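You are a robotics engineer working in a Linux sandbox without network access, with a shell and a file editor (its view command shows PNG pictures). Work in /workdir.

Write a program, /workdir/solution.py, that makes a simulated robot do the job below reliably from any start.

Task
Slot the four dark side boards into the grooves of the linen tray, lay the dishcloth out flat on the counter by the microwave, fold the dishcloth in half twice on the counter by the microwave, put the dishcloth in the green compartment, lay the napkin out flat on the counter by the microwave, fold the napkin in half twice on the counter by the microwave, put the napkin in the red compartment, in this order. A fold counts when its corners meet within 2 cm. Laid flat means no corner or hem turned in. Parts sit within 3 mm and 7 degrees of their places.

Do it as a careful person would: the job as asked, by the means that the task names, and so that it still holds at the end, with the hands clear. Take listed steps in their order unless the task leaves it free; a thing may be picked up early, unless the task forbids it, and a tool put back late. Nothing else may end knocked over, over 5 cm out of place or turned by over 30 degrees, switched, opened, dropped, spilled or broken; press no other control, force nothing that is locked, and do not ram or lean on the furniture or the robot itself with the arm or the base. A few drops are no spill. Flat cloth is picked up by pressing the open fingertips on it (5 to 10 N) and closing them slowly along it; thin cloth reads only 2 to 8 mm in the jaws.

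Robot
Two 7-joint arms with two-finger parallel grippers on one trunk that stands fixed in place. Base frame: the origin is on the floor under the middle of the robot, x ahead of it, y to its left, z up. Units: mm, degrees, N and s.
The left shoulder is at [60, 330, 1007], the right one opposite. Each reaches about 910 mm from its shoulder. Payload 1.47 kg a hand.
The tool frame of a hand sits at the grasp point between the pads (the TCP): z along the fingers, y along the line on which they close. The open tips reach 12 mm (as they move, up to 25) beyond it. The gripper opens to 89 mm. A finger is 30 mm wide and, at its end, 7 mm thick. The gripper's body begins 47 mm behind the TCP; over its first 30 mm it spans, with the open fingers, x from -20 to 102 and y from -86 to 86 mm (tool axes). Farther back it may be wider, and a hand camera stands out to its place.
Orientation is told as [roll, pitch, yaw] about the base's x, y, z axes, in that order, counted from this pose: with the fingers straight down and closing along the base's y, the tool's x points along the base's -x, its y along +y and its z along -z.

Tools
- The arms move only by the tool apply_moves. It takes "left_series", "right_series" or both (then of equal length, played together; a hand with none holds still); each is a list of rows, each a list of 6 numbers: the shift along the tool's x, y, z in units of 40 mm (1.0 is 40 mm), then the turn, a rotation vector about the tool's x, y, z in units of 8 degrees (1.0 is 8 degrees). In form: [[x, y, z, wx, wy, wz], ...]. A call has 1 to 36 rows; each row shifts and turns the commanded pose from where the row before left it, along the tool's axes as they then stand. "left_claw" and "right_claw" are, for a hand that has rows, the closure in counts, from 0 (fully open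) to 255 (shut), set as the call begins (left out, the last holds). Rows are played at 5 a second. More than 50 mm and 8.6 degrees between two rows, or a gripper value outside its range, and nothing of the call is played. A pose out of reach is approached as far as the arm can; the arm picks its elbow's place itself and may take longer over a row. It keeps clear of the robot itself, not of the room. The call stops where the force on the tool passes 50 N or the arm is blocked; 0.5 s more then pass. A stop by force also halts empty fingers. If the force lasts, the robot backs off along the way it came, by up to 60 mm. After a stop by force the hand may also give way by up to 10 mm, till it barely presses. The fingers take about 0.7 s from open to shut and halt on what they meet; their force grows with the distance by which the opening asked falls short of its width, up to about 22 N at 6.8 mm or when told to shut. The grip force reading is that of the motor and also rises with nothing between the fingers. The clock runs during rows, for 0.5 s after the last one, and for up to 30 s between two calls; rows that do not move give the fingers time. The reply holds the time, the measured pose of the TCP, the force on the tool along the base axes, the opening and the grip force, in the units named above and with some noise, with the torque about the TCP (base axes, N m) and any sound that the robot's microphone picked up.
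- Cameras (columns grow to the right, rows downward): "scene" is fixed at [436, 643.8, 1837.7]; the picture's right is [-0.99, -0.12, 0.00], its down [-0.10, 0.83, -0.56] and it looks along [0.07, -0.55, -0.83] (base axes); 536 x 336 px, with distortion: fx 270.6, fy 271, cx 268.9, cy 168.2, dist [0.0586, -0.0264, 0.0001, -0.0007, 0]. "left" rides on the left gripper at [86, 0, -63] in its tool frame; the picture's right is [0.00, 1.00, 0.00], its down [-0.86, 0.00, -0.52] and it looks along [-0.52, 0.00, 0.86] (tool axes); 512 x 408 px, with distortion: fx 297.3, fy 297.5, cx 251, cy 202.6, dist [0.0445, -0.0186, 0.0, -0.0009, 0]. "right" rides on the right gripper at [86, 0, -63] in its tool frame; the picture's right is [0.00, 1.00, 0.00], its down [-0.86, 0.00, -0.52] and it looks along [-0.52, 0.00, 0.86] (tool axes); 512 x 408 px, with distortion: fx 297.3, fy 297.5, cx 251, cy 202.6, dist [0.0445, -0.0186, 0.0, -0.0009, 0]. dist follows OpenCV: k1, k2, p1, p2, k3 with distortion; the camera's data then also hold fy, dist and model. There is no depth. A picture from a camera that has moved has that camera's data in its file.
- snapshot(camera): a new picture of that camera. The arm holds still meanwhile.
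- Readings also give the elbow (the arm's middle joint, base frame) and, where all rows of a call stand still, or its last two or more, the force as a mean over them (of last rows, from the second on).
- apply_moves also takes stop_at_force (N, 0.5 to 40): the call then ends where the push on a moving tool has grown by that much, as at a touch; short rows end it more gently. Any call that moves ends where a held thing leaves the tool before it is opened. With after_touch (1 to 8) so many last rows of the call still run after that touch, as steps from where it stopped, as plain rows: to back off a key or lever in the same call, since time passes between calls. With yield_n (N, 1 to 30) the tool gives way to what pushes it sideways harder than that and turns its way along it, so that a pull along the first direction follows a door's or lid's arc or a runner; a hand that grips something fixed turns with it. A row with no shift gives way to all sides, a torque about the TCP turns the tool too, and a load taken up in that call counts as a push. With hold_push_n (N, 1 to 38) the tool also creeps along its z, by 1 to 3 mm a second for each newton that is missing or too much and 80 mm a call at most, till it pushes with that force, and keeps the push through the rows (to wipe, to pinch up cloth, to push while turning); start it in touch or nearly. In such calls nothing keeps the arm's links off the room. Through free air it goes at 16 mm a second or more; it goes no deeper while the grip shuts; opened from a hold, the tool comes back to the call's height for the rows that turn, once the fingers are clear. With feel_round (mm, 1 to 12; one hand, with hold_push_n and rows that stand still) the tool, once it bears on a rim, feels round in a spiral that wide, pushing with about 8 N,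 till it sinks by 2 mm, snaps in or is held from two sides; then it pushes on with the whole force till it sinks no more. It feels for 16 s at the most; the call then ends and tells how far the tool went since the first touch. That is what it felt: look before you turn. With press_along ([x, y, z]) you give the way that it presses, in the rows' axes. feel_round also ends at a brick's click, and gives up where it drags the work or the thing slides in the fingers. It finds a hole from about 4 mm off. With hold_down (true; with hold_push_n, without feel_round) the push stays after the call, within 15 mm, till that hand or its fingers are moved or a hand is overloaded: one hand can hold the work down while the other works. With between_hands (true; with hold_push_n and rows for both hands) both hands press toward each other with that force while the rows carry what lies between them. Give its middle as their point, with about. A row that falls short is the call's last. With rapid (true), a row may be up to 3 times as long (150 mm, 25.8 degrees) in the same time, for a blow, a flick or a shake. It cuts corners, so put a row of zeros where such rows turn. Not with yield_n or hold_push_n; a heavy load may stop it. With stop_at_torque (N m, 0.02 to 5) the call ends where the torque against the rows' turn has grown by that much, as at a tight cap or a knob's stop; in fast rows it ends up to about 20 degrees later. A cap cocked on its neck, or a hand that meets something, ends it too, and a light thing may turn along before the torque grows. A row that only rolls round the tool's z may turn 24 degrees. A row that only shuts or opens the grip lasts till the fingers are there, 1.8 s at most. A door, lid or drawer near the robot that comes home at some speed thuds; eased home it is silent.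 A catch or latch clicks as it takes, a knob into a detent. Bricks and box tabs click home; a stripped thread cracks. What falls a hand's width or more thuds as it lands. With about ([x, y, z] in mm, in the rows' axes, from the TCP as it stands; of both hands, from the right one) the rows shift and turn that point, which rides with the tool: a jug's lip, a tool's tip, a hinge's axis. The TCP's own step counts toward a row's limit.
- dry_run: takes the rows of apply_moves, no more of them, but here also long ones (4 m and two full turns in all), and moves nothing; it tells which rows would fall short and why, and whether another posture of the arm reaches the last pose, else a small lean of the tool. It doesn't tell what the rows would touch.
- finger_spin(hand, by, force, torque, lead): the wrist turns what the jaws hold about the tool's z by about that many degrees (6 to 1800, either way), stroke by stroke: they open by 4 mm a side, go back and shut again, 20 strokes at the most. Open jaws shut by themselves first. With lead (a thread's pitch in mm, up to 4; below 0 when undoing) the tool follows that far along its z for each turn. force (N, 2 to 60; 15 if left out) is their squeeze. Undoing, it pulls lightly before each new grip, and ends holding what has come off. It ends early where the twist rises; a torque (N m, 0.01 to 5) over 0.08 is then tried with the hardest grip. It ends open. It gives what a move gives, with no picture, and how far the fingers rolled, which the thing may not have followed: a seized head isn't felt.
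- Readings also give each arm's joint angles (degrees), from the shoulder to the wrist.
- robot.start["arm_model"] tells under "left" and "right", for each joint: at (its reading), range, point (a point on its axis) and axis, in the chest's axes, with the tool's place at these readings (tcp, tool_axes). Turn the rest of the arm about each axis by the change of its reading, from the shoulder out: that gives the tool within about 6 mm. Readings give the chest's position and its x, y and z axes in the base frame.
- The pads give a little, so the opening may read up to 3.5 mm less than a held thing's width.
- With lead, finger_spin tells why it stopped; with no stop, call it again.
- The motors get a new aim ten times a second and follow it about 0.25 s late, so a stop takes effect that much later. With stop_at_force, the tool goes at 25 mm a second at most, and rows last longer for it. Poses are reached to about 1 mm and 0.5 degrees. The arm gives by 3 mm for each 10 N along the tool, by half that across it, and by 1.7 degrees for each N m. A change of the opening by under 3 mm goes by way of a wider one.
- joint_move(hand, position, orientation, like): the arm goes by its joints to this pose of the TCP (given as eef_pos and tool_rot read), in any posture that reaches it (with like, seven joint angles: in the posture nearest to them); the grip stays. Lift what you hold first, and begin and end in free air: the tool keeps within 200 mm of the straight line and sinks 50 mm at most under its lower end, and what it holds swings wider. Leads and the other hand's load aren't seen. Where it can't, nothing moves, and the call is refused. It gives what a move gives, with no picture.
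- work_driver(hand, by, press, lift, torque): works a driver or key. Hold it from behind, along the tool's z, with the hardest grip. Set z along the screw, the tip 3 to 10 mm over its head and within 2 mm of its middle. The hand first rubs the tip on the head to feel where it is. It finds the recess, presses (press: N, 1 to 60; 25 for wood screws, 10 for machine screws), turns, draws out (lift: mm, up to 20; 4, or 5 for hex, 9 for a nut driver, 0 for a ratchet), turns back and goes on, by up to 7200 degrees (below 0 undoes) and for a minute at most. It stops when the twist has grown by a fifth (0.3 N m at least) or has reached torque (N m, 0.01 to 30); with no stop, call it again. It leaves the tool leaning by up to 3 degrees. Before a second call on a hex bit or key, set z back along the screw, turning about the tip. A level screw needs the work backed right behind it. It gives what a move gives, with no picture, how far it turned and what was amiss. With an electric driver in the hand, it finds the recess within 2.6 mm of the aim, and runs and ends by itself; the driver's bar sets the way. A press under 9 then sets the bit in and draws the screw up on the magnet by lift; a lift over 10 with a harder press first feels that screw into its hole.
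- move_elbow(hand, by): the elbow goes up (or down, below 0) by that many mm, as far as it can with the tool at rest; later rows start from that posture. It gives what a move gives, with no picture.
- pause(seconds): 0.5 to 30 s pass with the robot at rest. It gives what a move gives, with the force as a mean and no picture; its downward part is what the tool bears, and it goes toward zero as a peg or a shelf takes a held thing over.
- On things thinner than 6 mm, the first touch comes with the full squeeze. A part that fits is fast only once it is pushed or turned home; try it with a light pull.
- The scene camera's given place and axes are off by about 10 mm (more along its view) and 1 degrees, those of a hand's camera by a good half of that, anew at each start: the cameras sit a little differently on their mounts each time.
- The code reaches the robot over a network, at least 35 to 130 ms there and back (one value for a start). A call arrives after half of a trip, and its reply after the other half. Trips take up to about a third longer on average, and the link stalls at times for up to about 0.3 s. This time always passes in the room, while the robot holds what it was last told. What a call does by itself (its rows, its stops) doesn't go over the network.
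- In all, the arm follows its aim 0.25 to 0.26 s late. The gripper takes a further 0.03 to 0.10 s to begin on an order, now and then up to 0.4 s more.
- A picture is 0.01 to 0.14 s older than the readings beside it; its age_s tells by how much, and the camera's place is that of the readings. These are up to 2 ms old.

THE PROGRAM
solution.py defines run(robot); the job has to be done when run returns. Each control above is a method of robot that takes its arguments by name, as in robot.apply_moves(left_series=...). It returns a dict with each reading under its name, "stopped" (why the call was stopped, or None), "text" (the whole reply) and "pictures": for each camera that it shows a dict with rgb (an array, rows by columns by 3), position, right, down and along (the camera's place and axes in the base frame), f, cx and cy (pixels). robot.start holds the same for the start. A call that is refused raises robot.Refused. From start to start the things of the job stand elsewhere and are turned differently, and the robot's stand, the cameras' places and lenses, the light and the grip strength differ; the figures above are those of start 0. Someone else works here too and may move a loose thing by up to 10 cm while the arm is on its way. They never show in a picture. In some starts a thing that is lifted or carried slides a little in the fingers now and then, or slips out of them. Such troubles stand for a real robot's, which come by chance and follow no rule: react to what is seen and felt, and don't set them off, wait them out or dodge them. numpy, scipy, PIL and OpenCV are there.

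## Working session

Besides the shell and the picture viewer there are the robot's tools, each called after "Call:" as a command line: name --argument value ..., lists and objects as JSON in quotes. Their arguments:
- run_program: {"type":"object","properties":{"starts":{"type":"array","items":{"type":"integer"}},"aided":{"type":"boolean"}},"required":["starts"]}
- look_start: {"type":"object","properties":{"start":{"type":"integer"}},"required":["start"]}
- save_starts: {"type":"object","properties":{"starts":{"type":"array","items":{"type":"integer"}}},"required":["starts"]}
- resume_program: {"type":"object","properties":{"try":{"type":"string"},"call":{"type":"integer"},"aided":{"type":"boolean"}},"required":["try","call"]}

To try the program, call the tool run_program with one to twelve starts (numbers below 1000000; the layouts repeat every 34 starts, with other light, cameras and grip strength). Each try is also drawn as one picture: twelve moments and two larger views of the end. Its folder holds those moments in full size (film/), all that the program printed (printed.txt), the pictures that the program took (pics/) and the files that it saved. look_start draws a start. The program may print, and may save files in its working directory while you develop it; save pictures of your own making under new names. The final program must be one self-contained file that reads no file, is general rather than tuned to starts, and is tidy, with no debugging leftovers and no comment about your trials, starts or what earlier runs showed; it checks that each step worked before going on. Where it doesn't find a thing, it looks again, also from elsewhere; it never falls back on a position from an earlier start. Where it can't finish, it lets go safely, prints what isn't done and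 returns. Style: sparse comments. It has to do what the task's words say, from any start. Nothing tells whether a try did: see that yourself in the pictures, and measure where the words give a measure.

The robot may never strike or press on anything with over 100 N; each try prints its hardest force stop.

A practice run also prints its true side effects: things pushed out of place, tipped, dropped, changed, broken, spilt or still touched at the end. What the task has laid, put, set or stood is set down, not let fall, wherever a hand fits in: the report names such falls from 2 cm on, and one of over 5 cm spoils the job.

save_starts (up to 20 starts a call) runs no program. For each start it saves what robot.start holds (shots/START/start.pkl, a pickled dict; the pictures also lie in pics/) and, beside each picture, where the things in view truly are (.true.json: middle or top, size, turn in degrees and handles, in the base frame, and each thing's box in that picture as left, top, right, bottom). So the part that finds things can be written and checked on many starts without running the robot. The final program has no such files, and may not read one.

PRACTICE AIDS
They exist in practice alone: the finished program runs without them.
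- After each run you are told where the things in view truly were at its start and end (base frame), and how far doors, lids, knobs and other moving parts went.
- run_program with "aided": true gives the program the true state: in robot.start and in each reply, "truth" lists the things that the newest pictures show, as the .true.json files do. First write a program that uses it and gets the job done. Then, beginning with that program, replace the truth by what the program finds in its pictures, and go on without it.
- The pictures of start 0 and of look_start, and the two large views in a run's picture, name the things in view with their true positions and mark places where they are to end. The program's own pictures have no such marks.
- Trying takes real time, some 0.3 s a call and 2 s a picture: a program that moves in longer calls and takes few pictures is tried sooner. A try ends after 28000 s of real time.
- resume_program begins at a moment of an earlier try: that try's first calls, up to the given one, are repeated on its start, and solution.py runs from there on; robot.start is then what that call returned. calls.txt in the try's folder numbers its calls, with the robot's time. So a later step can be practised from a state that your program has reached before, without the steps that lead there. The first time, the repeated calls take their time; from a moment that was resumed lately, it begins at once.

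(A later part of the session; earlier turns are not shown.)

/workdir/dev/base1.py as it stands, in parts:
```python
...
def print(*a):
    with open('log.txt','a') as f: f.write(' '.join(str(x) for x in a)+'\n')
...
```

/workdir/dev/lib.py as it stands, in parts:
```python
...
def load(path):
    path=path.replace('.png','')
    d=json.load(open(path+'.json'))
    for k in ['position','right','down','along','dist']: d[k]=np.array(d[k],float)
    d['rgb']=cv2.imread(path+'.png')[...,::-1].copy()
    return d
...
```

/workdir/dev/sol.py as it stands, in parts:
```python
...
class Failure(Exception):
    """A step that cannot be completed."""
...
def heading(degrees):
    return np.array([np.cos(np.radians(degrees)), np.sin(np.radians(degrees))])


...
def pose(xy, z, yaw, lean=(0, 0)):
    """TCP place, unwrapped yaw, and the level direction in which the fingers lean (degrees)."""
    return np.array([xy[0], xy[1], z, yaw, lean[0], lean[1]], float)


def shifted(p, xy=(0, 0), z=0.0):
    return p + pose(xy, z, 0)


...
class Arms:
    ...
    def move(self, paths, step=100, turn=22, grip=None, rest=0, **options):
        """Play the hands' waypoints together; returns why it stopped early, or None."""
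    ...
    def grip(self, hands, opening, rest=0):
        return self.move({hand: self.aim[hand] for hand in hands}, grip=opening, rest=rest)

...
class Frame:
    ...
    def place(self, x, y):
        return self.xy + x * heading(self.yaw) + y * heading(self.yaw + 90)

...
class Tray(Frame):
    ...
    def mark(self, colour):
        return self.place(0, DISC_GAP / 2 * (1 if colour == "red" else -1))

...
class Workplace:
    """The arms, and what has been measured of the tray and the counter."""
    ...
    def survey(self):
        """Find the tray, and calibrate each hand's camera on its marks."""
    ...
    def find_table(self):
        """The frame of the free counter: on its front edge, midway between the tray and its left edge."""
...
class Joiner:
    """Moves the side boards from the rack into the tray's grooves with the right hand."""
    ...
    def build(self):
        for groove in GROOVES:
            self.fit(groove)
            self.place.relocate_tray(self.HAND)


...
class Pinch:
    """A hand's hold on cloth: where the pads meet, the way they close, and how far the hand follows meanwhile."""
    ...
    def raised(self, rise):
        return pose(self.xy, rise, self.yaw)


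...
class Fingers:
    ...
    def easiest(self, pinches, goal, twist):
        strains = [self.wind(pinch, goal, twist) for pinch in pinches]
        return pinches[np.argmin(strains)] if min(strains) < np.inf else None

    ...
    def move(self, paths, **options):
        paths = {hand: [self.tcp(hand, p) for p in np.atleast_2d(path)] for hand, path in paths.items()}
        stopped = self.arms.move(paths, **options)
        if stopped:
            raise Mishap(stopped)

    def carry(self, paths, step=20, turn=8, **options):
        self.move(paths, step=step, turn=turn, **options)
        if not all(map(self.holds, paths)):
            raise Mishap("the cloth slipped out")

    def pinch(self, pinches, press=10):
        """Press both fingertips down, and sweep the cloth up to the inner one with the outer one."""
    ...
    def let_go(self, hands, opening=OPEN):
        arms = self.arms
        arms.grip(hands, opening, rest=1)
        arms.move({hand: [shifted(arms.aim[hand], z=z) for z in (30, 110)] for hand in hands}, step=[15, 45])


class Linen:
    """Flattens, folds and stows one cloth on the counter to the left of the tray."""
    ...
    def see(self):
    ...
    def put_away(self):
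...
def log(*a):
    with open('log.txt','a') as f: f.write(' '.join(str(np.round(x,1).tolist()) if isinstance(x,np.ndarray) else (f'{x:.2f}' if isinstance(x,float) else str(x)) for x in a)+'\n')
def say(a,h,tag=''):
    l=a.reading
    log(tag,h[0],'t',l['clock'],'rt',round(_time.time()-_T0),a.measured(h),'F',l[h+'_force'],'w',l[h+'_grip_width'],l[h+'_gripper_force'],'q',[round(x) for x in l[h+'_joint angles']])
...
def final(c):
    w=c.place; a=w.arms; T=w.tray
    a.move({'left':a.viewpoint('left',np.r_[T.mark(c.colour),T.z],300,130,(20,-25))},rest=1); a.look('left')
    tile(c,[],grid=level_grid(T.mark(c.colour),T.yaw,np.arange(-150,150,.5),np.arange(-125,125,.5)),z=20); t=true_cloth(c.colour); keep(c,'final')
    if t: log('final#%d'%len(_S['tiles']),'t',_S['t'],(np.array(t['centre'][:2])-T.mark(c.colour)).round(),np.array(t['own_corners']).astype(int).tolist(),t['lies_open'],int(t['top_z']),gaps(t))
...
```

```bash
cd /workdir && cat parts/d_clothsee.py parts/e_counter.py parts/f_survey.py; cat dev/t_all.py dev/dbg.py dev/mk.sh dev/res.sh
```

```text
def disc(radius):
    return cv2.getStructuringElement(cv2.MORPH_ELLIPSE, (2 * radius + 1, 2 * radius + 1))


def cross(a, b):
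    return a[..., 0] * b[..., 1] - a[..., 1] * b[..., 0]


def bounding_corner(points, out, aside):
    """Where the outermost hems meet at the corner that lies toward out and aside."""
    near = points[np.linalg.norm(points - points[np.argmax(points @ (out + aside / 2))], axis=1) < 22]
    return (near @ out).max() * out + (near @ aside).max() * aside


class Corner:
    """A point of a cloth's outline, with the hems that leave it and how much it looks like a true corner."""

    def __init__(self, outline, index):
        self.index = index
        lines, self.runs = [], []
        for way in (1, -1):
            hem = outline[(index + way * np.arange(5, 400)) % len(outline)]
            middle = hem[:22].mean(0)
            along = np.linalg.svd(hem[:22] - middle)[2][0]
            along *= np.sign(along @ (middle - outline[index]))
            stray = np.abs(cross(along, hem - middle)) - 0.1 * np.arange(len(hem))
            lines.append((middle, along))
            self.runs.append(5 + np.argmax(stray > 1.5))
        (a, self.ahead), (b, self.behind) = lines
        self.angle = (bearing(self.behind) - bearing(self.ahead)) % 360
        self.inward = heading(bearing(self.ahead) + self.angle / 2)
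        slant = cross(self.ahead, self.behind)
        self.xy = a + self.ahead * cross(b - a, self.behind) / slant if slant > 0.5 else outline[index]
        self.blunt = np.linalg.norm(outline - self.xy, axis=1).min()
        self.score = (np.exp(-((self.angle - 88) / 22) ** 2 - (self.blunt / 5) ** 2)
                      * np.sqrt(np.prod(np.minimum(self.runs, 70)) / 70 ** 2))

    def hems(self, sense):
        """The way of its hem that runs counter-clockwise (sense 1) or clockwise, and the way from that hem inward."""
        along = bearing(self.inward) - sense * np.clip(self.angle / 2, 25, 45)
        return heading(along), heading(along + 90 * sense)


class Outline:
    """A cloth's silhouette on the counter, counter-clockwise in steps of about a millimetre."""

    def __init__(self, points, whole):
        self.points, self.whole = points, whole
        self.polygon = points.astype(np.float32)
        moments = cv2.moments(self.polygon)
        self.area = moments["m00"]
        self.centre = np.array([moments["m10"], moments["m01"]]) / self.area
        ahead, behind = np.roll(points, -16, 0) - points, np.roll(points, 16, 0) - points
        angle = (bearing(behind.T) - bearing(ahead.T)) % 360
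        tips = np.flatnonzero((angle < 150) & (angle == ndimage.minimum_filter1d(angle, 25, mode="wrap")))
        self.corners = sorted((Corner(points, i) for i in tips), key=lambda corner: -corner.score)

    def hem(self, first, second):
        """How much the outline from one corner to the next looks like one whole side of the cloth."""
        count = (second.index - first.index) % len(self.points)
        steps = np.diff(np.roll(self.points, -first.index, 0)[5:max(count - 5, 40):12], axis=0)
        kink = np.abs(nearest(np.diff(bearing(steps.T)), 0)).max()
        return np.exp(-((count - CLOTH_SIDE + 14) / 30) ** 2 - (kink / 60) ** 4)

    def adjacent(self, first, second):
        """How likely two corners are to share a side: the circle on a diagonal would hold the whole cloth."""
        squares = sum(((self.points - corner.xy) ** 2).sum(1) for corner in (first, second))
        if squares.max() > 2 * CLOTH_SIDE ** 2:
            return 1.0
        spans = [np.linalg.norm(third.xy - corner.xy) for corner in (first, second)
                 for third in self.corners if third.score > 0.3 and third not in (first, second)]
        return np.interp(max(spans) / np.linalg.norm(first.xy - second.xy), (0.9, 1.1), (0.12, 0.8)) if spans else 0.45

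    def corner_at(self, xy, out, aside):
        """The corner that was laid at xy with its hems square to out and aside; None if it doesn't show."""
        corner = min(self.corners, key=lambda corner: np.linalg.norm(self.points[corner.index] - xy))
        near = self.points[np.linalg.norm(self.points - self.points[corner.index], axis=1) < 22]
        if np.linalg.norm(self.points[corner.index] - xy) > 35:
            return None
        corner.xy, corner.inward, corner.angle = bounding_corner(near, out, aside), -unit(out + aside), 90
        return corner

    def frame(self):
        """The corners of the smallest rectangle around it, counter-clockwise."""
        box = cv2.boxPoints(cv2.minAreaRect(self.polygon)).astype(float)
        return box[np.argsort(bearing((box - self.centre).T))]

    def tips(self, body=(1, 0)):
        """The outermost point toward each corner of its frame, beginning with the side opposite body."""
        box = self.frame()
        box = np.roll(box, -np.argmin((box + np.roll(box, -1, 0)) @ body), 0)
        ways = [unit(box[i] - box[i - 1]) + unit(box[i] - box[i - 3]) for i in range(4)]
        return np.array([self.points[np.argmax(self.points @ way)] for way in ways])

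    def end(self, body):
        """The left and the right corner of the side opposite body."""
        tips = self.tips(body)
        way = unit(tips[2] + tips[3] - tips[0] - tips[1])
        return [bounding_corner(self.points, -way, heading(bearing(way) + turn)) for turn in (90, -90)]

    def full_corners(self):
        """Where the corners would be if each side ran on as straight as its middle."""
        tips, lines = self.tips(), []
        for a, b in zip(np.roll(tips, 1, 0), tips):
            middle = self.points[np.linalg.norm(self.points - self.nearest((a + b) / 2), axis=1) < 75]
            lines.append((middle.mean(0), np.linalg.svd(middle - middle.mean(0), full_matrices=False)[2][0]))
        return [a + u * cross(b - a, v) / cross(u, v) for (a, u), (b, v) in zip(lines, lines[1:] + lines[:1])]

    def square(self, side, slack):
        """Whether it is the open cloth, with no corner or hem drawn in by more than slack."""
        tips = self.tips()
        diagonals = np.linalg.norm(tips[:2] - tips[2:], axis=1) / np.sqrt(2)
        if min(np.sqrt(self.area), *diagonals + 8) < side - 8 - slack:
            return False
        dent = max(cv2.pointPolygonTest(tips.astype(np.float32), tuple(point), True) for point in self.points)
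        if slack > 20: log("  flat?", round(np.sqrt(self.area)), diagonals.round(), "dent", round(dent), [round(-self.depth(c)) for c in self.full_corners()])  #D
        return dent < 8 + slack and min(map(self.depth, self.full_corners())) > -slack

    def oblong(self, width, length):
        """Whether it is about that rectangle, of whose length some may hang out of sight."""
        sides = np.sort(cv2.minAreaRect(self.polygon)[1])
        if self.area > 0.8 * sides.prod(): log("  folded?", sides.round(), self.area / sides.prod())  #D
        return self.area > 0.85 * sides.prod() and any(
            abs(a - width) < 25 and -50 < b - length < 25 for a, b in (sides, sides[::-1]))

    def nearest(self, xy):
        return self.points[np.argmin(np.linalg.norm(self.points - xy, axis=1))]

    def depth(self, xy):
        return cv2.pointPolygonTest(self.polygon, (float(xy[0]), float(xy[1])), True)


def cloth_dye(view, colour):
    """Positive where the picture has the cloth's colour."""
    red, blue = view.tints()
    dye = np.minimum(-0.2 - red, -0.08 - blue) if colour == "green" else np.minimum(red - 0.5, blue + 0.25)
    dye[view.rgb.max(2) < 30] = -1
    return dye


def cloth_outlines(view, colour, grid, z):
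    """Patches of the cloth's colour with its white stripes filled in, the largest first."""
    mask = (view.sample(cloth_dye(view, colour), grid, z, -1) > 0).astype(np.uint8)
    mask = cv2.morphologyEx(cv2.morphologyEx(mask, cv2.MORPH_OPEN, disc(1)), cv2.MORPH_CLOSE, disc(9))
    outlines = []
    for contour in cv2.findContours(mask, cv2.RETR_EXTERNAL, cv2.CHAIN_APPROX_NONE)[0]:
        if cv2.contourArea(contour) < 2000:
            continue
        points = ndimage.gaussian_filter1d(grid[contour[:, 0, 1], contour[:, 0, 0]], 1, axis=0, mode="wrap")
        if cross(points, np.roll(points, -1, 0)).sum() < 0:
            points = points[::-1]
        walked = np.r_[0, np.cumsum(np.linalg.norm(np.diff(points, axis=0), axis=1))]
        points = np.array([np.interp(np.arange(walked[-1]), walked, axis) for axis in points.T]).T
        pixels = view.project(np.c_[points, np.full(len(points), z)])
        outlines.append(Outline(points, (pixels > 3).all() and (pixels < np.array(view.rgb.shape[1::-1]) - 4).all()))
    return sorted(outlines, key=lambda outline: -outline.area)


def counter_edge(view, z, origin, yaw, depths, stations):
    """A point and the inward bearing of the straight edge where the light counter begins, going toward yaw."""
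    light = np.log(view.rgb.astype(np.float32).mean(2) + 10)
    cloth = np.maximum(cloth_dye(view, "green"), cloth_dye(view, "red")) > 0
    light[cv2.dilate(cv2.erode(cloth.astype(np.uint8), disc(1)), disc(6)) > 0] = np.nan
    edges = []
    for turn in yaw + np.arange(-15.0, 15.1):
        strip = view.sample(light, level_grid(origin, turn, depths, stations), z, np.nan)
        step = np.nan_to_num(np.tanh(2 * (strip[4:] - strip[:-4]))).mean(1)
        edges.append((step.max(), origin + depths[step.argmax() + 2] * heading(turn), turn))
    strength, point, turn = max(edges, key=lambda edge: edge[0])
    log("  edge", float(strength), point, turn)  #D
    return (point, turn) if strength > 0.2 else None


class Workplace:
    """The arms, and what has been measured of the tray and the counter."""

    def __init__(self, robot):
        self.arms = Arms(robot)
        self.tray = None
        self.counter = None
        self.table = None
        self.left_edge = None

    def rest_pose(self, hand):
        shoulder = self.arms.shoulder[hand]
        return pose(shoulder[:2] + [400, 60 * SIDE[hand]], shoulder[2] + 170, 180 * SIDE[hand])

    def survey(self):
        """Find the tray, and calibrate each hand's camera on its marks."""
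        arms = self.arms
        for camera in ("scene", "left", "right"):
            marks = locate_marks(View(arms.robot.start["pictures"][camera]))
            if marks is not None:
                self.tray = Tray.from_marks(marks)
        arms.move({hand: self.rest_pose(hand) for hand in HANDS})
        if self.tray is None:
            self.tray = Tray.from_marks(self.search_tray("right"))
        self.calibrate("left")
        floor = self.tray.z
        arms.move({"left": self.rest_pose("left")})
        self.calibrate("right")
        self.counter = (floor + self.tray.z) / 2 - TRAY_FLOOR

    def search_tray(self, hand):
        arms = self.arms
        for x, y in itertools.product((450, 520), (180, 300, 60)):
            place = arms.shoulder[hand] + [x, -y * SIDE[hand], 260]
            arms.move({hand: arms.reaching(hand, pose(place, place[2], 180 * SIDE[hand], (20, 0)))})
            marks = locate_marks(arms.look(hand))
            if marks is not None:
                return marks
        raise Failure("the linen tray was not found")

    def calibrate(self, hand):
        arms = self.arms
        stations = [(400, 180, 30, 0.0, -0.2), (330, 100, 15, 0.0, 0.05), (330, 150, 10, 0.3, -0.2),
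                    (200, 180, 25, 0.0, -0.05), (320, 200, 0, -0.3, -0.25), (330, 255, 15, 0.0, 0.05)]
        for _ in range(3):
            sightings = []
            for distance, yaw, lean, right, down in stations:
                middle = np.r_[self.tray.xy, self.tray.z]
                lean = lean * arms.outward(hand, middle)
                arms.move({hand: arms.viewpoint(hand, middle, distance, yaw * SIDE[hand], lean, right, down)}, rest=1)
                sightings += self.tray.sightings(arms.look(hand))
            if len(sightings) >= 8:
                tray, mount, misfit = fit_tray(sightings, self.tray, np.zeros(6), True)
                log("calib", hand, len(sightings), tray.xy, tray.z, tray.yaw, mount, misfit)  #D
                if misfit < 0.5:
                    self.tray, arms.mount[hand] = tray, mount
                    return
            self.tray = Tray.from_marks(self.search_tray(hand))
        raise Failure("the %s camera could not be calibrated" % hand)

    def relocate_tray(self, hand, bare_marks=2):
        arms, tray = self.arms, self.tray
        for shift in (0, 0, 40, -40):
            target = np.r_[tray.place(0, shift), tray.z]
            above = arms.viewpoint(hand, target, 260, 180 * SIDE[hand] + tray.yaw, 20 * heading(tray.yaw))
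            arms.move({hand: above}, step=45, turn=14, rest=1)
            sightings = tray.sightings(arms.look(hand))
            if len(sightings) >= bare_marks:
                self.tray = fit_tray(sightings, tray, arms.mount[hand], False)[0]
                log("tray", self.tray.xy, self.tray.yaw)  #D
                return
            tray = Tray.from_marks(self.search_tray(hand))
            tray.z = self.tray.z
        raise Failure("the linen tray was lost")

    def overlook(self, xy):
        """A picture of the counter around xy, with the right hand out of the way."""
        above = self.arms.viewpoint("left", np.r_[xy, self.counter], 470, 180, (22, 0))
        self.arms.move({"left": above, "right": self.rest_pose("right")}, grip=OPEN, rest=1)
        for hand in HANDS:
            self.arms.untwist(hand)
        return self.arms.look("left")

    def find_table(self):
        """The frame of the free counter: on its front edge, midway between the tray and its left edge."""
        tray = self.tray
        for x, y in ((80, 420), (0, 500), (-40, 350)):
            view = self.overlook(tray.place(x, y))
            front = counter_edge(view, self.counter, tray.place(0, y), tray.yaw,
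                                 np.arange(-300.0, -20), np.arange(-150.0, 150, 2))
            side = front and counter_edge(view, self.counter, front[0], front[1] - 90,
                                          np.arange(y - 800.0, y - 500), np.arange(60.0, 260, 2))
            if side:
                left = heading(front[1] + 90)
                self.left_edge = ((side[0] - tray.xy) @ left - TRAY_HALF[1]) / 2 + 9
                self.table = Frame(*(side[0] - self.left_edge * left), self.counter, front[1])
                return
        raise Failure("the counter's edges were not found")

    def inland(self, xy):
        """How far a place is from the counter's nearest edge."""
        x, y = self.table.local(xy)
        return min(x, self.left_edge - y)

    def tray_offset(self, view):
        """How far the marks in this picture lie from where they are expected; None if unseen."""
        gaps = []
        for _, colour, outline in self.tray.sightings(view):
            rim = view.on_level(outline, self.tray.z) - self.tray.mark(colour)
            gaps.append(np.linalg.lstsq(np.c_[2 * rim, np.ones(len(rim))], (rim ** 2).sum(1), rcond=None)[0][:2])
        return np.mean(gaps, axis=0) if gaps else None
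def trial(robot):
    w=Workplace(robot); a=w.arms; w.survey()
    _pickle.dump((a.mount,vars(w.tray)),open('cal.pkl','wb'))
    try: Joiner(w).build()
    except Failure as f: log('FAIL boards',f); a.grip(['right'],30); a.move({'right':shifted(a.aim['right'],z=80)})
    say(a,'right','BOARDS'); w.find_table()
    for colour in ('green','red'):
        c=Linen(w,colour); c.put_away(); final(c)


import time as _time, pickle as _pickle
_T0=_time.time(); _S={'tiles':[],'calls':0}
def log(*a):
    with open('log.txt','a') as f: f.write(' '.join(str(np.round(x,1).tolist()) if isinstance(x,np.ndarray) else (f'{x:.2f}' if isinstance(x,float) else str(x)) for x in a)+'\n')
def say(a,h,tag=''):
    l=a.reading
    log(tag,h[0],'t',l['clock'],'rt',round(_time.time()-_T0),a.measured(h),'F',l[h+'_force'],'w',l[h+'_grip_width'],l[h+'_gripper_force'],'q',[round(x) for x in l[h+'_joint angles']])
def which(robot):
    p=robot.start['pictures']['scene']['position'][0]
    T={0:436,1:427.6,2:1085.6,4:776.3,6:1123.1,9:685.9,16:1131.3,21:944.0,24:1114.7,26:1128.9,27:476.8,31:317.7}
    return min(T,key=lambda k:abs(T[k]-p))
def run(robot):
    import traceback
    try: trial(robot)
    except Exception: log(traceback.format_exc()[-600:])
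def dbg_look(a,cam):
    r=a.robot.snapshot(camera=cam); v=View(r['pictures'][cam],a.mount[cam]); _S['view']=v; _S['truth']=r.get('truth',[]); _S['t']=r.get('clock',a.reading['clock'])
    return v
def true_cloth(colour):
    for t in _S['truth']:
        if t['name']==('dishcloth' if colour=='green' else 'napkin'): return t
def gaps(t):
    c=np.array(t['own_corners']); d=np.linalg.norm(c[:,None]-c,axis=2)
    if d.max()<90: return 'GAP4 %d'%d.max()
    s=np.sort(d[np.triu_indices(4,1)])
    return 'GAP2 %d %d'%(s[0],s[1]) if s[1]<70 and s[2]>200 else ''
def tile(c,outs,marks=(),grid=None,z=2):
    g=(c.grid if grid is None else grid)[::-1,::-1]; v=_S['view']; im=v.sample(v.rgb,g,c.place.counter+z).copy()
    e0=g[1,0]-g[0,0]; e1=g[0,1]-g[0,0]
    px=lambda p:(int(round((p[:2]-g[0,0])@e1/(e1@e1))),int(round((p[:2]-g[0,0])@e0/(e0@e0))))
    for q in outs:
        for k in q.corners[:5]:
            if k.score>0.03: cv2.line(im,px(k.xy),px(k.xy+20*k.inward),(0,255,255),2); cv2.putText(im,'%d'%(100*k.score),px(k.xy-14*k.inward),0,0.6,(0,0,255),2)
    t=true_cloth(c.colour)
    for k in (t['own_corners'] if t else []): cv2.circle(im,px(np.array(k)),4,(255,255,0),-1)
    for m in marks: cv2.drawMarker(im,px(np.array(m)),(255,0,255),0,14,2)
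    _S['tiles'].append(im); _S['px']=px; flush()
def flush(): cv2.imwrite('tile%02d.jpg'%len(_S['tiles']),_S['tiles'][-1][...,::-1])
def note(c,o):
    _S['colour']=c.colour; _S['c']=c
    t=true_cloth(c.colour); tile(c,[o]); keep(c,'see',o.points)
    log('see#%d'%len(_S['tiles']),'t',_S['t'],round(o.area),*((np.array(t['own_corners']).astype(int).tolist(),t['lies_open'],int(t['top_z']),gaps(t)) if t else ()))
def did(name,worth,details):
    log('  do',name,float(worth),[getattr(d,'xy',np.array(d)).round().tolist() for d in details])
    im=_S['tiles'][-1]
    cv2.putText(im,name+' '+' '.join(str(int(d)) for d in details if np.isscalar(d)),(5,25),0,0.9,(255,0,255),2)
    for d in details:
        if hasattr(d,'xy'): cv2.circle(im,_S['px'](d.xy),14,(255,0,255),2)
    flush()
def mid(c,h,p,gap):
    t=true_cloth(c.colour)
    log('  mid',h[0],p.round(),np.round(gap),[[int(x) for x in k] for k in t['own_corners'] if np.linalg.norm(k[:2]-p)<60] if t else '')
def final(c):
    w=c.place; a=w.arms; T=w.tray
    a.move({'left':a.viewpoint('left',np.r_[T.mark(c.colour),T.z],300,130,(20,-25))},rest=1); a.look('left')
    tile(c,[],grid=level_grid(T.mark(c.colour),T.yaw,np.arange(-150,150,.5),np.arange(-125,125,.5)),z=20); t=true_cloth(c.colour); keep(c,'final')
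    if t: log('final#%d'%len(_S['tiles']),'t',_S['t'],(np.array(t['centre'][:2])-T.mark(c.colour)).round(),np.array(t['own_corners']).astype(int).tolist(),t['lies_open'],int(t['top_z']),gaps(t))
def peek(c,tag):
    if not _S.get('peek'): return
    c.arms.look('left'); t=true_cloth(c.colour); log(' ',tag,t and np.array(t['own_corners']).astype(int).tolist(),[(c.arms.width(h),c.arms.force(h).round().tolist()) for h in HANDS])
def keep(c,kind,extra=None):
    v=_S['view']; _S['kept']=_S.get('kept',0)+1
    _pickle.dump(dict(kind=kind,tile=len(_S['tiles']),colour=c.colour,folds=c.folds,picture=v.picture,mount=c.arms.mount['left'],tray=vars(c.table),truth=true_cloth(c.colour),extra=extra,aim=c.arms.aim),open('k%03d.pkl'%_S['kept'],'wb'))
def judge(c,o):
    t=true_cloth(c.colour); k=np.array(t['own_corners']); d=np.linalg.norm(k[:,None]-k,axis=2); s=np.sort(d[np.triu_indices(4,1)])
    if c.folds or len(c.areas)>=_S.get('most',8): return True
    return t['lies_open']>=0.95 and s[0]>268 and max(o.depth(p) for p in k)<5 and k[:,2].max()<925
def lifted(c,behind):
    t=true_cloth(c.colour); keep(c,'lift',behind); log('  lifted',behind,t and np.array(t['own_corners']).astype(int).tolist(),[c.arms.width(h) for h in HANDS])
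def watch(f,tag):
    a=f.arms
    if tag not in('shut','laid') and not _S.get('watch'): return
    v=a.look('left'); _S['w']=_S.get('w',0)+1; im=v.rgb[...,::-1].copy(); cv2.putText(im,tag,(5,45),0,0.8,(255,0,255),2); cv2.imwrite('w%02d.jpg'%_S['w'],im)
    t=true_cloth(_S['colour']); log('  w',tag,t and np.array(t['own_corners']).astype(int).tolist(),[a.width(h) for h in HANDS],[a.force(h).round().astype(int).tolist() for h in HANDS],[round(float(np.linalg.norm(a.measured(h)-a.aim[h]))) for h in HANDS]); keep(_S['c'],tag)
#!/bin/bash
# mk.sh tailfile
cd /workdir; cat parts/[a-y]_*.py dev/dbg.py > dev/sol.py; cat dev/sol.py "$1" > solution.py; python3 -m py_compile solution.py
#!/bin/bash
# res.sh tail rundir : build with the calibration of that run inlined
cd /workdir; python3 - "$2" > /tmp/cal.py <<'P'
import pickle,sys
m,T=pickle.load(open('runs/'+sys.argv[1]+'/cal.pkl','rb'))
print('''def resumed(robot):
    w=Workplace(robot); w.arms.mount={h:np.array(v) for h,v in %r.items()}; w.tray=Tray(%f,%f,%f,%f); w.counter=w.tray.z-16
    _pickle.dump((w.arms.mount,vars(w.tray)),open('cal.pkl','wb'))
    w.table=Frame(*w.tray.place(-145,415),w.counter,w.tray.yaw); w.left_edge=230
    return w
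_Arms=Arms
class Arms(_Arms):
    def __init__(s,robot):
        robot.start.setdefault('pictures',{})
        for h in HANDS: robot.start['pictures'][h]=robot.snapshot(camera=h)['pictures'][h]
        robot.start.setdefault('arm_model',{h:{'point':[[60,330*SIDE[h],0]]} for h in HANDS})
        _Arms.__init__(s,robot)
'''%({h:v.tolist() for h,v in m.items()},*T['xy'],T['z'],T['yaw']))
P
cat /tmp/cal.py "$1" > /tmp/tail.py; dev/mk.sh /tmp/tail.py
```

```bash
cd /workdir && cat parts/g_boards.py; cat dev/mock.py dev/story.py dev/lg.sh; ls runs | tail -8
```

```text
class Joiner:
    """Moves the side boards from the rack into the tray's grooves with the right hand."""

    HAND = "right"
    LEAN, DIP, CARRY, GAPE, TOUCH = 20.0, 2.5, 72.0, 26.0, 27.7
    GRASP = np.array([6.0, 4.0])

    def __init__(self, place):
        self.place, self.arms = place, place.arms
        self.top = place.counter + BOARD_TOP
        self.depth = TRAY_FLOOR + BOARD_HEIGHT - BOARD_TOP
        self.grasp = self.GRASP.copy()
        self.waiting, self.disturbed = [], False

    def holding(self, middle, yaw, rise=0.0, dip=0.0):
        """The hand's pose with the held board's top edge at middle, raised, and dipped at its near end."""
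        ahead = self.grasp[0] - np.radians(dip) * (BOARD_HEIGHT + self.grasp[1])
        return pose(middle + ahead * heading(yaw), self.top + self.grasp[1] + rise, yaw - 180,
                    (self.LEAN + dip) * heading(yaw))

    def has_board(self):
        return 2 < self.arms.width(self.HAND) < 8

    def find_boards(self):
        arms, tray = self.arms, self.place.tray
        for spot in ((0, -290), (90, -330), (0, -420), (140, -150)):
            centre, views = tray.place(*spot), []
            for lean in (-10, 10):
                above = arms.viewpoint(self.HAND, np.r_[centre, self.top], 310, -180, (25, lean))
                arms.move({self.HAND: above}, grip=OPEN, rest=1)
                views.append(arms.look(self.HAND))
            boards = [(middle, yaw) for middle, yaw in standing_boards(views, centre, self.top)
                      if (np.abs(tray.local(middle)) > TRAY_HALF + 20).any()]
            if boards:
                return sorted(boards, key=lambda board: np.linalg.norm(board[0] - tray.xy))
        raise Failure("no standing side board was found")

    def fetch(self):
        arms, hand = self.arms, self.HAND
        for attempt in range(8):
            self.grasp = self.GRASP.copy()
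            self.waiting = self.waiting or self.find_boards()
            middle, yaw = self.waiting.pop(attempt // 2 % len(self.waiting))
            ahead = middle + 15 * heading(yaw)
            arms.move({hand: [self.holding(ahead, yaw, self.CARRY), self.holding(ahead, yaw, 36)]},
                      step=[80, 30], grip=self.GAPE, rest=1)
            rough = middle  #D
            middle = board_close_up(arms.look(hand), middle, yaw, self.top)
            log("closeup", None if middle is None else middle - rough)  #D
            if middle is not None and self.pick(middle, yaw):
                return
            arms.move({hand: shifted(arms.aim[hand], z=60)}, step=30, grip=self.GAPE)
            self.waiting = []
        raise Failure("a side board could not be picked up")

    def pick(self, middle, yaw, rise=0.0):
        arms, hand = self.arms, self.HAND
        self.grasp = self.GRASP.copy()
        arms.move({hand: [self.holding(middle, yaw, rise + 29), self.holding(middle, yaw, rise)]}, step=5, stop_at_force=5)
        if arms.measured(hand)[2] < self.top + rise + 14:
            arms.grip([hand], 0)
            now = arms.measured(hand)
            self.grasp = np.array([(now[:2] - middle) @ heading(yaw), now[2] - self.top - rise])
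            arms.move({hand: [shifted(arms.aim[hand], z=z) for z in (16, self.CARRY)]}, step=[6, 30])
        self.disturbed |= not self.has_board()
        return self.has_board()

    def line_up(self, groove):
        """Measure the groove and the held board in one picture, with the board's end clear of the tray."""
        arms, hand = self.arms, self.HAND
        for _ in range(3):
            tray = self.place.tray
            middle, yaw = tray.place(*groove[:2]), tray.yaw + groove[2]
            beyond = tray.place(groove[0] + 30, groove[1])
            arms.move({hand: self.holding(beyond, yaw, self.CARRY)}, step=45, turn=14, rest=1)
            if not self.has_board():
                raise Mishap("the board slipped out")
            view = arms.look(hand)
            offset = self.place.tray_offset(view)
            if offset is not None and np.linalg.norm(offset) < 2:
                now = arms.measured(hand)
                held = board_close_up(view, now[:2] - self.grasp[0] * heading(yaw), yaw, now[2] - self.grasp[1])
                log("offset", offset, "grasp", self.grasp, "inhand", None if held is None else np.array([heading(yaw), heading(yaw + 90)]) @ (now[:2] - held))  #D
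                if held is not None:
                    self.grasp[0] = (now[:2] - held) @ heading(yaw)
                    offset += np.clip((now[:2] - held) @ heading(yaw + 90), -1, 1) * heading(yaw + 90)
                return middle + offset, yaw
            self.place.relocate_tray(hand)
        raise Failure("the linen tray keeps moving")

    def regrip(self, groove):
        """Stand the board on the tray's floor, aslant over its groove, and take a fresh hold of it."""
        arms, hand = self.arms, self.HAND
        middle, yaw = self.line_up(groove)
        yaw += 2.5 * np.sign(groove[1])
        self.grasp[1] = self.GRASP[1]
        standing = self.holding(middle, yaw, self.depth)
        arms.move({hand: shifted(standing, z=55)})
        arms.move({hand: standing}, step=5, stop_at_force=3)
        arms.grip([hand], 10)
        arms.move({hand: standing}, step=3, stop_at_force=8)
        arms.grip([hand], 0)
        self.grasp[1] += arms.measured(hand)[2] - standing[2]
        say(arms, hand, "regripped")  #D
        arms.move({hand: shifted(standing, z=self.CARRY - self.depth)}, step=20)

    def slot(self, middle, yaw):
        """Dip the near corner into the groove, slide it to the groove's end, and lower the rest."""
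        arms, hand = self.arms, self.HAND
        drop = np.radians(self.DIP) * (BOARD_LENGTH / 2 + self.grasp[0])

        def dipped(along, aside, corner_height):
            return self.holding(middle + along * heading(yaw) + aside * heading(yaw + 90), yaw,
                                self.depth + drop + corner_height, self.DIP)

        arms.move({hand: dipped(3, 0, 22)}, step=25)
        for aside in (0, 0.8, -0.8, 1.6, -1.6):
            corner = middle + (3 - BOARD_LENGTH / 2) * heading(yaw) + aside * heading(yaw + 90)
            arms.aim[hand] = arms.measured(hand)
            if arms.move({hand: [dipped(3, aside, 6), dipped(3, aside, 2)]}, step=[5, 4], stop_at_force=3):
                raise Mishap("the board has slid in the fingers")
            arms.settle(hand, dipped(3, aside, 2), np.r_[corner, self.place.tray.z + 2], 0.45)
            arms.aim[hand] = dipped(3, aside, 2 + arms.measured(hand)[2] - dipped(3, aside, 2)[2])
            arms.move({hand: dipped(3, aside, -4.5)}, step=2, stop_at_force=2.5)
            say(arms, hand, "corner %s" % (arms.measured(hand) - dipped(3, 0, 0)).round(1))  #D
            if arms.measured(hand)[2] < dipped(3, aside, -1.4)[2]:
                break
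        else:
            raise Mishap("the groove was not felt")
        for along in (-1.5, -3):
            arms.move({hand: dipped(along, aside, -4.5)}, step=2)
            say(arms, hand, "slid %s" % (arms.measured(hand) - dipped(0, 0, 0)).round(1))  #D
            level = self.holding(middle + (along + 1) * heading(yaw) + aside * heading(yaw + 90), yaw)
            arms.move({hand: [dipped(along, aside, -9.3), shifted(level, z=1.5), shifted(level, z=-3)]},
                      step=2, turn=1, stop_at_force=6)
            say(arms, hand, "down %s" % (arms.measured(hand) - level).round(1))  #D
            if arms.measured(hand)[2] < level[2] + 4:
                break
        if not self.has_board():
            raise Mishap("the board slipped out")

    def press_home(self, middle, yaw):
        """Let go, and press on the top edge to feel that the board is home; else pick it up again."""
        arms, hand = self.arms, self.HAND
        arms.grip([hand], 18)
        home = pose(middle, self.top + self.TOUCH, yaw - 180, self.LEAN * heading(yaw))
        over = shifted(home, z=14)
        arms.move({hand: [shifted(arms.aim[hand], z=34), over]}, step=20)
        arms.move({hand: [over, over, shifted(home, z=-8)]}, step=3, grip=0, stop_at_force=4)
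        proud = arms.measured(hand)[2] - home[2]
        say(arms, hand, "pressed %.1f" % proud)  #D
        arms.move({hand: shifted(over, z=14)})
        if proud > 2.2:
            arms.grip([hand], self.GAPE)
            self.pick(middle, yaw, proud)
        if not -3 < proud <= 2.2:
            raise Mishap("the board is not home")

    def fit(self, groove):
        for attempt in range(6):
            try:
                if not self.has_board():
                    self.fetch()
                if attempt or self.disturbed:
                    self.regrip(groove)
                middle, yaw = self.line_up(groove)
                self.slot(middle, yaw)
                return self.press_home(middle, yaw)
            except Mishap as mishap:
                log("MISHAP", mishap)  #D
                self.disturbed |= not self.has_board()
                clear = self.arms.measured(self.HAND)
                clear[2] = self.top + self.CARRY + 10
                self.arms.move({self.HAND: clear}, step=20)
        raise Failure("a side board would not go into its groove")

    def build(self):
        for groove in GROOVES:
            self.fit(groove)
            self.place.relocate_tray(self.HAND)
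import sys,os,pickle,glob; sys.path.insert(0,'/workdir/dev'); os.makedirs('/tmp/mock',exist_ok=True); os.chdir('/tmp/mock'); os.system('rm -f /tmp/mock/*')
import sol; from sol import *
from lib import load
class Robot:
    class Refused(Exception): pass
    def __init__(s):
        s.start=pickle.load(open('/workdir/shots/3/start.pkl','rb')); s.r=dict(s.start); s.t=0; s.arms=None
        s.P={h:np.array(s.start[h+'_eef_pos']) for h in HANDS}; s.R={h:Rotation.from_euler('xyz',s.start[h+'_tool_rot'],degrees=True).as_matrix()@FINGERS_DOWN for h in HANDS}; s.yaw={}
    def apply_moves(s,**k):
        r=dict(s.r); a=s.arms
        for h in HANDS:
            s.yaw.setdefault(h,a.aim[h][3]); worst=0
            for row in k.get(h+'_series',[]):
                row=np.array(row); m=3 if k.get('rapid') else 1
                assert np.linalg.norm(row[:3])*40<=50*m+.01 and np.linalg.norm(row[3:])*8<=8.6*m+.01,row
                s.P[h]=s.P[h]+s.R[h]@row[:3]*40; s.R[h]=s.R[h]@Rotation.from_rotvec(row[3:]*8,degrees=True).as_matrix()
                p=pose_of(s.P[h],s.R[h],s.yaw[h]); s.yaw[h]=p[3]; w=SIDE[h]*(p[3]-bearing(a.outward(h,p)))
                if (a.span(h,p)>ARM_SPAN+8 or abs(w-180)>175) and not worst: print('  reach',h,p.round(),round(a.span(h,p)),round(w)); worst=1
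                r[h+'_joint angles']=[0]*6+[w-180]
            if h+'_claw' in k: r[h+'_grip_width']=max(3,OPEN*(1-k[h+'_claw']/255))
            r[h+'_eef_pos']=s.P[h].tolist(); r[h+'_tool_rot']=Rotation.from_matrix(s.R[h]@FINGERS_DOWN).as_euler('xyz',degrees=True).tolist()
            r[h+'_force']=[0,0,max(0,936-s.P[h][2])*1.3]
        s.t+=0.5+0.2*max(len(k.get(h+'_series',[])) for h in HANDS); r['clock']=s.t; r['stopped']=None; s.r=r; return r
    def joint_move(s,**k): return s.r
    def snapshot(s,camera): return dict(pictures={camera:s.pic},truth=[])
def setup(off=(50,50)):
    R=Robot(); w=Workplace(R); R.arms=w.arms; w.tray=Tray(505+off[0],-145+off[1],926,0); w.counter=910; w.table=Frame(*w.tray.place(-145,415),910,0); w.left_edge=230; w.arms.move({h:w.rest_pose(h) for h in HANDS}); return R,w
def rect(c,yaw,a,b):
    k=[c+x*a/2*heading(yaw)+y*b/2*heading(yaw+90) for x,y in((-1,-1),(1,-1),(1,1),(-1,1))]
    return Outline(np.concatenate([np.linspace(k[i-1],k[i],int(np.linalg.norm(k[i]-k[i-1])),endpoint=False) for i in range(4)]),True)
if __name__=='__main__':
  for off in ((0,0),(50,50),(0,100),(-50,-50),(-50,50)):
    R,w=setup(off); c=Linen(w,'green'); T=w.tray; print(off)
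    R.pic=load(sorted(glob.glob('/workdir/runs/033_start3/pics/*left.png'))[-1]); c.see()
    o=rect(c.middle,0,284,284)
    for worth,act,det in c.options(o):
        if worth>0.3:
            ok=act(*det); print(' ',act.__name__,[(d.xy-T.xy).round().tolist() for d in det[:2]],det[2],ok,w.arms.aim['right'].round() if ok else ''); c.see()
    c.drag(o.corners[0],1,1)
    F=w.table; seq=iter([o,o,o,rect(F.place(160,-78),0,286,144),rect(F.place(160,-78),0,286,144),rect(F.place(118,-78),0,286,144),rect(F.place(112,-78),3,144,144),rect(F.place(47,-78),3,144,144),o])
    c.see=lambda: next(seq); c.outlines=lambda h,k:[]; w.relocate_tray=lambda *a:0; c.shake_out(o.corners[0]); sol.judge=lambda c,o:True; c.put_away(); c.recover()
  os.system('grep -E "MISHAP|SHORT" log.txt | cut -c1-100 | head')
import sys,glob,re
# story.py run [starts]
for d in sorted(glob.glob(f'/workdir/runs/{sys.argv[1]}_start*'),key=lambda d:int(d.split('start')[-1])):
    s=d.split('start')[-1]
    if len(sys.argv)>2 and s not in sys.argv[2].split(','): continue
    o=[]
    for l in open(d+'/log.txt'):
        w=l.split()
        if not w: continue
        if l.startswith(('see#','final#')):
            m=re.search(r'\]\] ([0-9.]+) \d+ ?(GAP.*)?',l); o.append(('#' if l[0]=='s' else 'FINAL#')+w[0].split('#')[1]+':'+((m.group(2) or m.group(1)[2:]).replace('GAP','G').replace(' ','/') if m else ''))
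        elif w[0]=='do': o.append(w[1][0].upper()+('' if w[1]!='spread' else '+' if not l.strip().endswith(('-1.0]','-1]')) else '-'))
        elif w[0] in('MISHAP','FAIL','NOTE'): o.append('['+l.strip()[len(w[0])+1:][:46]+']')
        elif w[0]=='STOP': o.append('[STOP]')
        elif w[0]=='SHORT': o.append('[short '+l.split('] ')[1][0]+']')
        elif w[0]=='close': o.append('c'+w[1])
        elif 'Failure:' in l or 'Error' in l or 'Refused' in l: o.append('['+l.strip().split('Failure: ')[-1][:70]+']')
    print(s+':',' '.join(o))
#!/bin/bash
# lg.sh start [width]
cat $(ls -d /workdir/runs/*_start$1* | grep -E "_start$1(\$|[^0-9])" | tail -1)/log.txt | sed -E 's/ rt [0-9]+ \[[^]]*\]//; s/ q \[.*//; s/  +/ /g' | cut -c1-${2:-150}
046_start15
046_start33
046_start7
047_start14
047_start15
047_start33
048_start14
048_start33
```

```bash
cd /workdir && cat dev/t_cloth.py; cat dev/t_k1.py; python3 - <<'P'
import json,glob
for d in sorted(glob.glob('runs/045_*')):
    j=json.load(open(d+'/pics/000_scene.json')); print(d, j.get('f',j.get('fx')), j['position'])
P
python3 dev/story.py 045
```

```text
def trial(robot):
    w=Workplace(robot); a=w.arms; w.survey(); w.find_table()
    _pickle.dump((a.mount,vars(w.tray)),open('cal.pkl','wb'))
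    for colour in ('green','red'):
        c=Linen(w,colour); c.put_away(); final(c)
def trial(robot):
    w=Workplace(robot); a=w.arms
    T=next(t for t in robot.start['truth'] if t['name']=='linen tray'); o=np.array(T['centre'][:2])-[505,-145]
    w.tray=Tray(*T['centre'][:2],926,0); w.counter=910; w.table=Frame(*(o+[360,270]),910,0); w.left_edge=230
    a.move({h:w.rest_pose(h) for h in HANDS})
    c=Linen(w,'green'); c.folds=1; _S['colour']='green'; _S['c']=c
    w.overlook(w.table.place(120,-70))
    play=a.play
    def p2(tr,op):
        r=play(tr,op)
        if len(tr)==2: log(a.reading['clock'],*[(round(float(np.linalg.norm(a.measured(h)-tr[h][-1]))),round(float(np.linalg.norm(a.force(h)))),round(a.span(h,tr[h][-1])),[round(q) for q in a.reading[h+'_joint angles']]) for h in HANDS])
        return r
    a.play=p2
    c.fingers.holds=lambda h:True
    def wt(f,tag):
        log(tag)
        if tag in('under','shut'): robot.snapshot(camera='scene')
    globals()['watch']=wt
    k=c.fingers.scoop(w.table.place(0,c.lane),c.ahead,{'left':20,'right':20},{'left':18,'right':122})
    c.fingers.carry(k.paths(w.table.place(32,c.lane),c.ahead,[(-110, 120, 15), (-165, 225, 0), (-125, 135, 0)]),40)
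    c.fingers.carry(k.paths(w.table.place(32,c.lane),c.ahead,[(-20, 95, -6),(196, 110, -6)]),40)
    c.fingers.carry(k.paths(w.table.place(32,c.lane),c.ahead,[(75, 75, -4),(38, 46, 27), (4, 18, 36)]),40)
    c.stow(k)
    w.overlook(w.table.place(120,-70))
runs/045_start15 425.0 [677.7, -798.9, 2112.8]
runs/045_start2 338.2 [1085.6, 553.1, 1683.2]
runs/045_start22 319.2 [817.6, 749.3, 1663.3]
runs/045_start26 355.4 [1128.9, -171.5, 1856.0]
runs/045_start34 358.6 [1145.3, 260.8, 1812.0]
runs/045_start35 316.3 [1059.8, 598.5, 1694.2]
runs/045_start37 331.3 [1151.7, 386.0, 1813.4]
runs/045_start39 352.8 [1029.2, -124.2, 1879.7]
runs/045_start48 319.9 [262.0, -836.5, 1656.1]
runs/045_start56 320.1 [294.8, -813.5, 1611.3]
runs/045_start67 327.8 [1080.9, 454.1, 1817.8]
runs/045_start7 302.4 [688.8, -518.0, 1892.2]
2: #1:26 D #2:59 D #3:62 S+ [short r] [short r] #4:38 D #5:37 D #6:38 S #7:29 D #8:32 D #9:39 D #10:39 D #11:39 S- #12:69 S- #13:95 I #14:97 I #15:98 I #16:98 #17:G2/10/11 #18:G2/4/9 #20:G4/47 #21:G4/49 #22:G4/49 #23:G4/49 FINAL#24:24 #25:20 D #26:29 S- [short l] [short l] #27:91 I #28:93 I #29:98 #30:G2/5/18 #31:G2/1/15 #33:36 D #34:34 D #35:33 D #36:35 D #37:34 S #38:24 D #39:24 D #40:25 D #41:31 D #42:32 S- #43:50 S- [short r] #44:50 S- [short r] #45:90 I #46:96 I [it could not be laid flat and folded]
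7: [boards a side board could not be picked up] #1:26 D #2:71 S- #3:96 I #4:99 I #5:00 #6:G2/8/12 #7:G2/5/6 #9:G4/7 #10:G4/8 #11:G4/8 FINAL#12:G4/12 #13:20 D [the pinch came up empty] #14:21 D #15:28 D #16:29 D #17:45 S+ S- #18:94 I #19:97 I #20:97 #21:G2/10/21 #22:G2/10/20 #24:28 #25:27 FINAL#26:26
15: [boards a side board could not be picked up] #1:26 D #2:59 D #3:64 S- #4:73 D #5:80 S- #6:85 S- #7:86 I #8:86 I #9:92 I #10:93 #11:G2/8/13 #12:G2/3/4 #14:G4/4 #15:G4/5 FINAL#16:G4/9 #17:20 D #18:32 D #19:33 S- #20:93 I #21:96 I #22:96 I #23:97 #24:G2/18/45 #25:G2/18/40 [the hem was missed] #26:G2/17/42 #27:G2/17/40 #29:28 D #30:29 S+ [STOP] [stopped in row 19 (right hand): the held thing] #31:28 D #32:29 D #33:30 S #34:26 D #35:27 S- D #36:26 D #37:29 D #38:28 S #39:22 D [it could not be laid flat and folded]
22: #1:26 D #2:62 D #3:71 S+ #4:53 S- [STOP] [stopped in row 9 (right hand): the arm was blo] [STOP] #5:53 D #6:48 S+ #7:47 S #8:31 D #9:34 S- #10:96 I #11:96 I #12:98 #13:G2/20/23 #14:G2/17/20 #16:27 D #17:27 S #18:G4/61 D #19:G4/69 D #20:G4/84 D #21:30 D #22:35 D [it could not be laid flat and folded]
26: #1:26 D #2:69 S- #3:96 I #4:97 I #5:98 #6:G2/10/12 #7:G2/5/7 #9:G4/13 #10:G4/13 FINAL#11:G4/30 #12:20 D #13:28 D #14:33 S+ #15:37 S- #16:43 D #17:50 D #18:51 S+ #19:63 S- #20:93 I #21:95 I #22:93 I #23:98 S- #24:97 I #25:91 I #26:94 I #27:99 S- #28:97 I #29:98 I #30:98 I #31:00 S- [it could not be laid flat and folded]
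34: [boards slot] #1:26 D #2:65 S- #3:95 I #4:98 I #5:99 #6:G2/13/22 #7:G2/9/21 #9:G4/66 #10:G4/65 FINAL#11:24 #12:20 D #13:28 D #14:32 S+ #15:37 S- #16:44 D #17:46 S+ #18:60 S- #19:97 I #20:98 I #21:98 #22:G2/14/15 #23:G2/10/17 #25:G4/19 #26:G4/19 FINAL#27:G4/20
35: #1:26 D #2:59 D #3:60 S+ [the pinch came up empty] #4:55 S+ #5:58 S- #6:73 D #7:74 S- #8:99 I #9:99 I #10:00 #11:G2/9/18 #12:G2/7/21 #14:G4/83 D #15:G4/86 D #16:G4/81 S #17:34 D #18:35 D #19:38 D #20:48 D #21:59 S- #22:80 D [it could not be laid flat and folded]
37: [boards slot] #1:26 D #2:30 D #3:33 D #4:37 D #5:50 S- D #6:66 S- #7:97 I #8:98 I #9:99 #10:G2/10/17 #11:G2/4/12 #13:G4/46 D #14:G4/40 S #15:G4/72 D #16:G4/68 D #17:G4/68 S- [STOP] [stopped in row 6 (right hand): the held thing ] #18:30 D #19:30 S+ #20:31 S #21:41 S- #22:56 D [it could not be laid flat and folded]
39: #1:26 D #2:59 D #3:60 D #4:71 S+ #5:52 S- #6:97 I #7:97 I #8:97 #9:G2/12/18 #10:G2/9/10 #12:G4/16 #13:G4/16 #14:G4/16 #15:G4/16 FINAL#16:G4/33 #17:20 D #18:29 D #19:32 D #20:48 S+ S- #21:93 I #22:96 I #23:96 #24:G2/9/24 #25:G2/8/23 #27:36 D #28:36 S+ #29:30 S- #30:33 S- #31:35 S #32:29 D #33:33 D #34:37 D #35:36 S- D #36:37 S- #37:87 S+ #38:59 S- [it could not be laid flat and folded]
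48: #1:26 D #2:59 D #3:63 S- #4:96 I #5:98 I [short l] #6:99 [short l] #7:G2/8/10 #8:G2/4/6 #10:G4/15 #11:G4/15 #12:G4/15 FINAL#13:G4/19 #14:20 D #15:28 D #16:32 D #17:49 S+ #18:61 S- #19:95 I #20:97 I #21:98 #22:G2/8/13 #23:G2/8/10 #25:G4/15 #26:G4/21 FINAL#27:25
56: [boards slot] #1:26 D #2:72 D #3:76 S- #4:95 I #5:99 I #6:99 #7:G2/10/15 #8:G2/6/7 #10:G4/16 #11:G4/16 FINAL#12:30 #13:20 D #14:28 D #15:32 S- #16:93 I #17:97 I #18:97 I #19:97 #20:G2/16/37 #21:G2/16/32 [the hem was missed] #22:G2/15/32 #23:G2/17/31 [STOP] [stopped in row 1 (right hand): the held thing ] #24:G2/16/31 #25:G2/16/31 [the cloth slipped out] #26:35 D #27:33 S- [short l] [short r] [short l] [short r] #28:48 D #29:50 S- #30:96 I #31:96 I #32:98 #33:G2/16/23 #34:G2/10/22 #36:G4/69 #37:G4/71 FINAL#38:G4/75
67: [boards slot] #1:26 D #2:60 D #3:60 D #4:73 S- S+ D #5:79 S- D #6:82 S+ S- D #7:84 S- S+ S+ #8:54 S- #9:74 S- #10:74 S #11:39 D #12:48 D #13:47 D #14:54 D #15:54 D #16:57 D #17:59 D #18:58 D #19:60 D #20:63 D [it could not be laid flat and folded]
```

```bash
cd /workdir && cat > dev/t_b1.py <<'P'
class Enough(Exception): pass
def dump(c):
    o=c.see(); p=c.fingers.easiest([Pinch('left',o.centre,heading(a),60) for a in (0,90)],c.place.tray.mark(c.colour),0)
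    try:
        c.fingers.pinch([p],9); m=c.place.tray.mark(c.colour)
        c.fingers.carry({'left':[p.raised(300),pose(m,300,p.yaw),pose(m,70,p.yaw)]},40)
    except Mishap: pass
    c.fingers.let_go(['left'],50)
def trial(robot):
    f=round(robot.start['pictures']['scene']['f'],1)
    _S['splay']=f in (338.2,319.2,358.6,352.8,320.1,302.4); log('NOTE','splay' if _S['splay'] else 'pat'); _S['watch']=1
    w=Workplace(robot); a=w.arms; w.survey()
    _pickle.dump((a.mount,vars(w.tray)),open('cal.pkl','wb'))
    if f in (302.4,425.0,358.6,331.3):
        try: Joiner(w).build()
        except Failure as e: log('FAIL boards',e); a.grip(['right'],30); a.move({'right':shifted(a.aim['right'],z=80)})
        say(a,'right','BOARDS')
    w.find_table()
    _pickle.dump((a.mount,vars(w.tray)),open('cal.pkl','wb'))
    for colour in ('green','red'):
        c=Linen(w,colour); n=[0,0]; oo=c.open_out; see=c.see
        def open_out(o):
            n[0]+=1
            if n[0]>7 or n[1] or a.reading['clock']>470: raise Enough
            oo(o)
        def see2():
            n[1]=max(n[1],c.folds)
            if a.reading['clock']>600: raise Failure('time')
            return see()
        c.open_out=open_out; c.see=see2
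        try: c.put_away(); final(c)
        except Enough:
            log('NOTE enough')
            if colour=='red' or a.reading['clock']>430: return
            dump(c)
P
dev/mk.sh dev/t_b1.py; sed -i 's/seq=iter(\[o,o,o,rect/seq=iter([o,o,rect/' dev/mock.py; python3 dev/mock.py | grep -v spread
```

```text
(0, 0)
(50, 50)
  reach right [ 615.  347. 1179.  -79.   65.   80.] 647 129
  reach right [ 624.  355. 1172.  -72.   70.   86.] 646 123
(0, 100)
  reach right [ 567.  396. 1180.  -79.   59.   85.] 656 134
  reach right [ 575.  404. 1173.  -72.   64.   91.] 655 127
(-50, -50)
(-50, 50)
```

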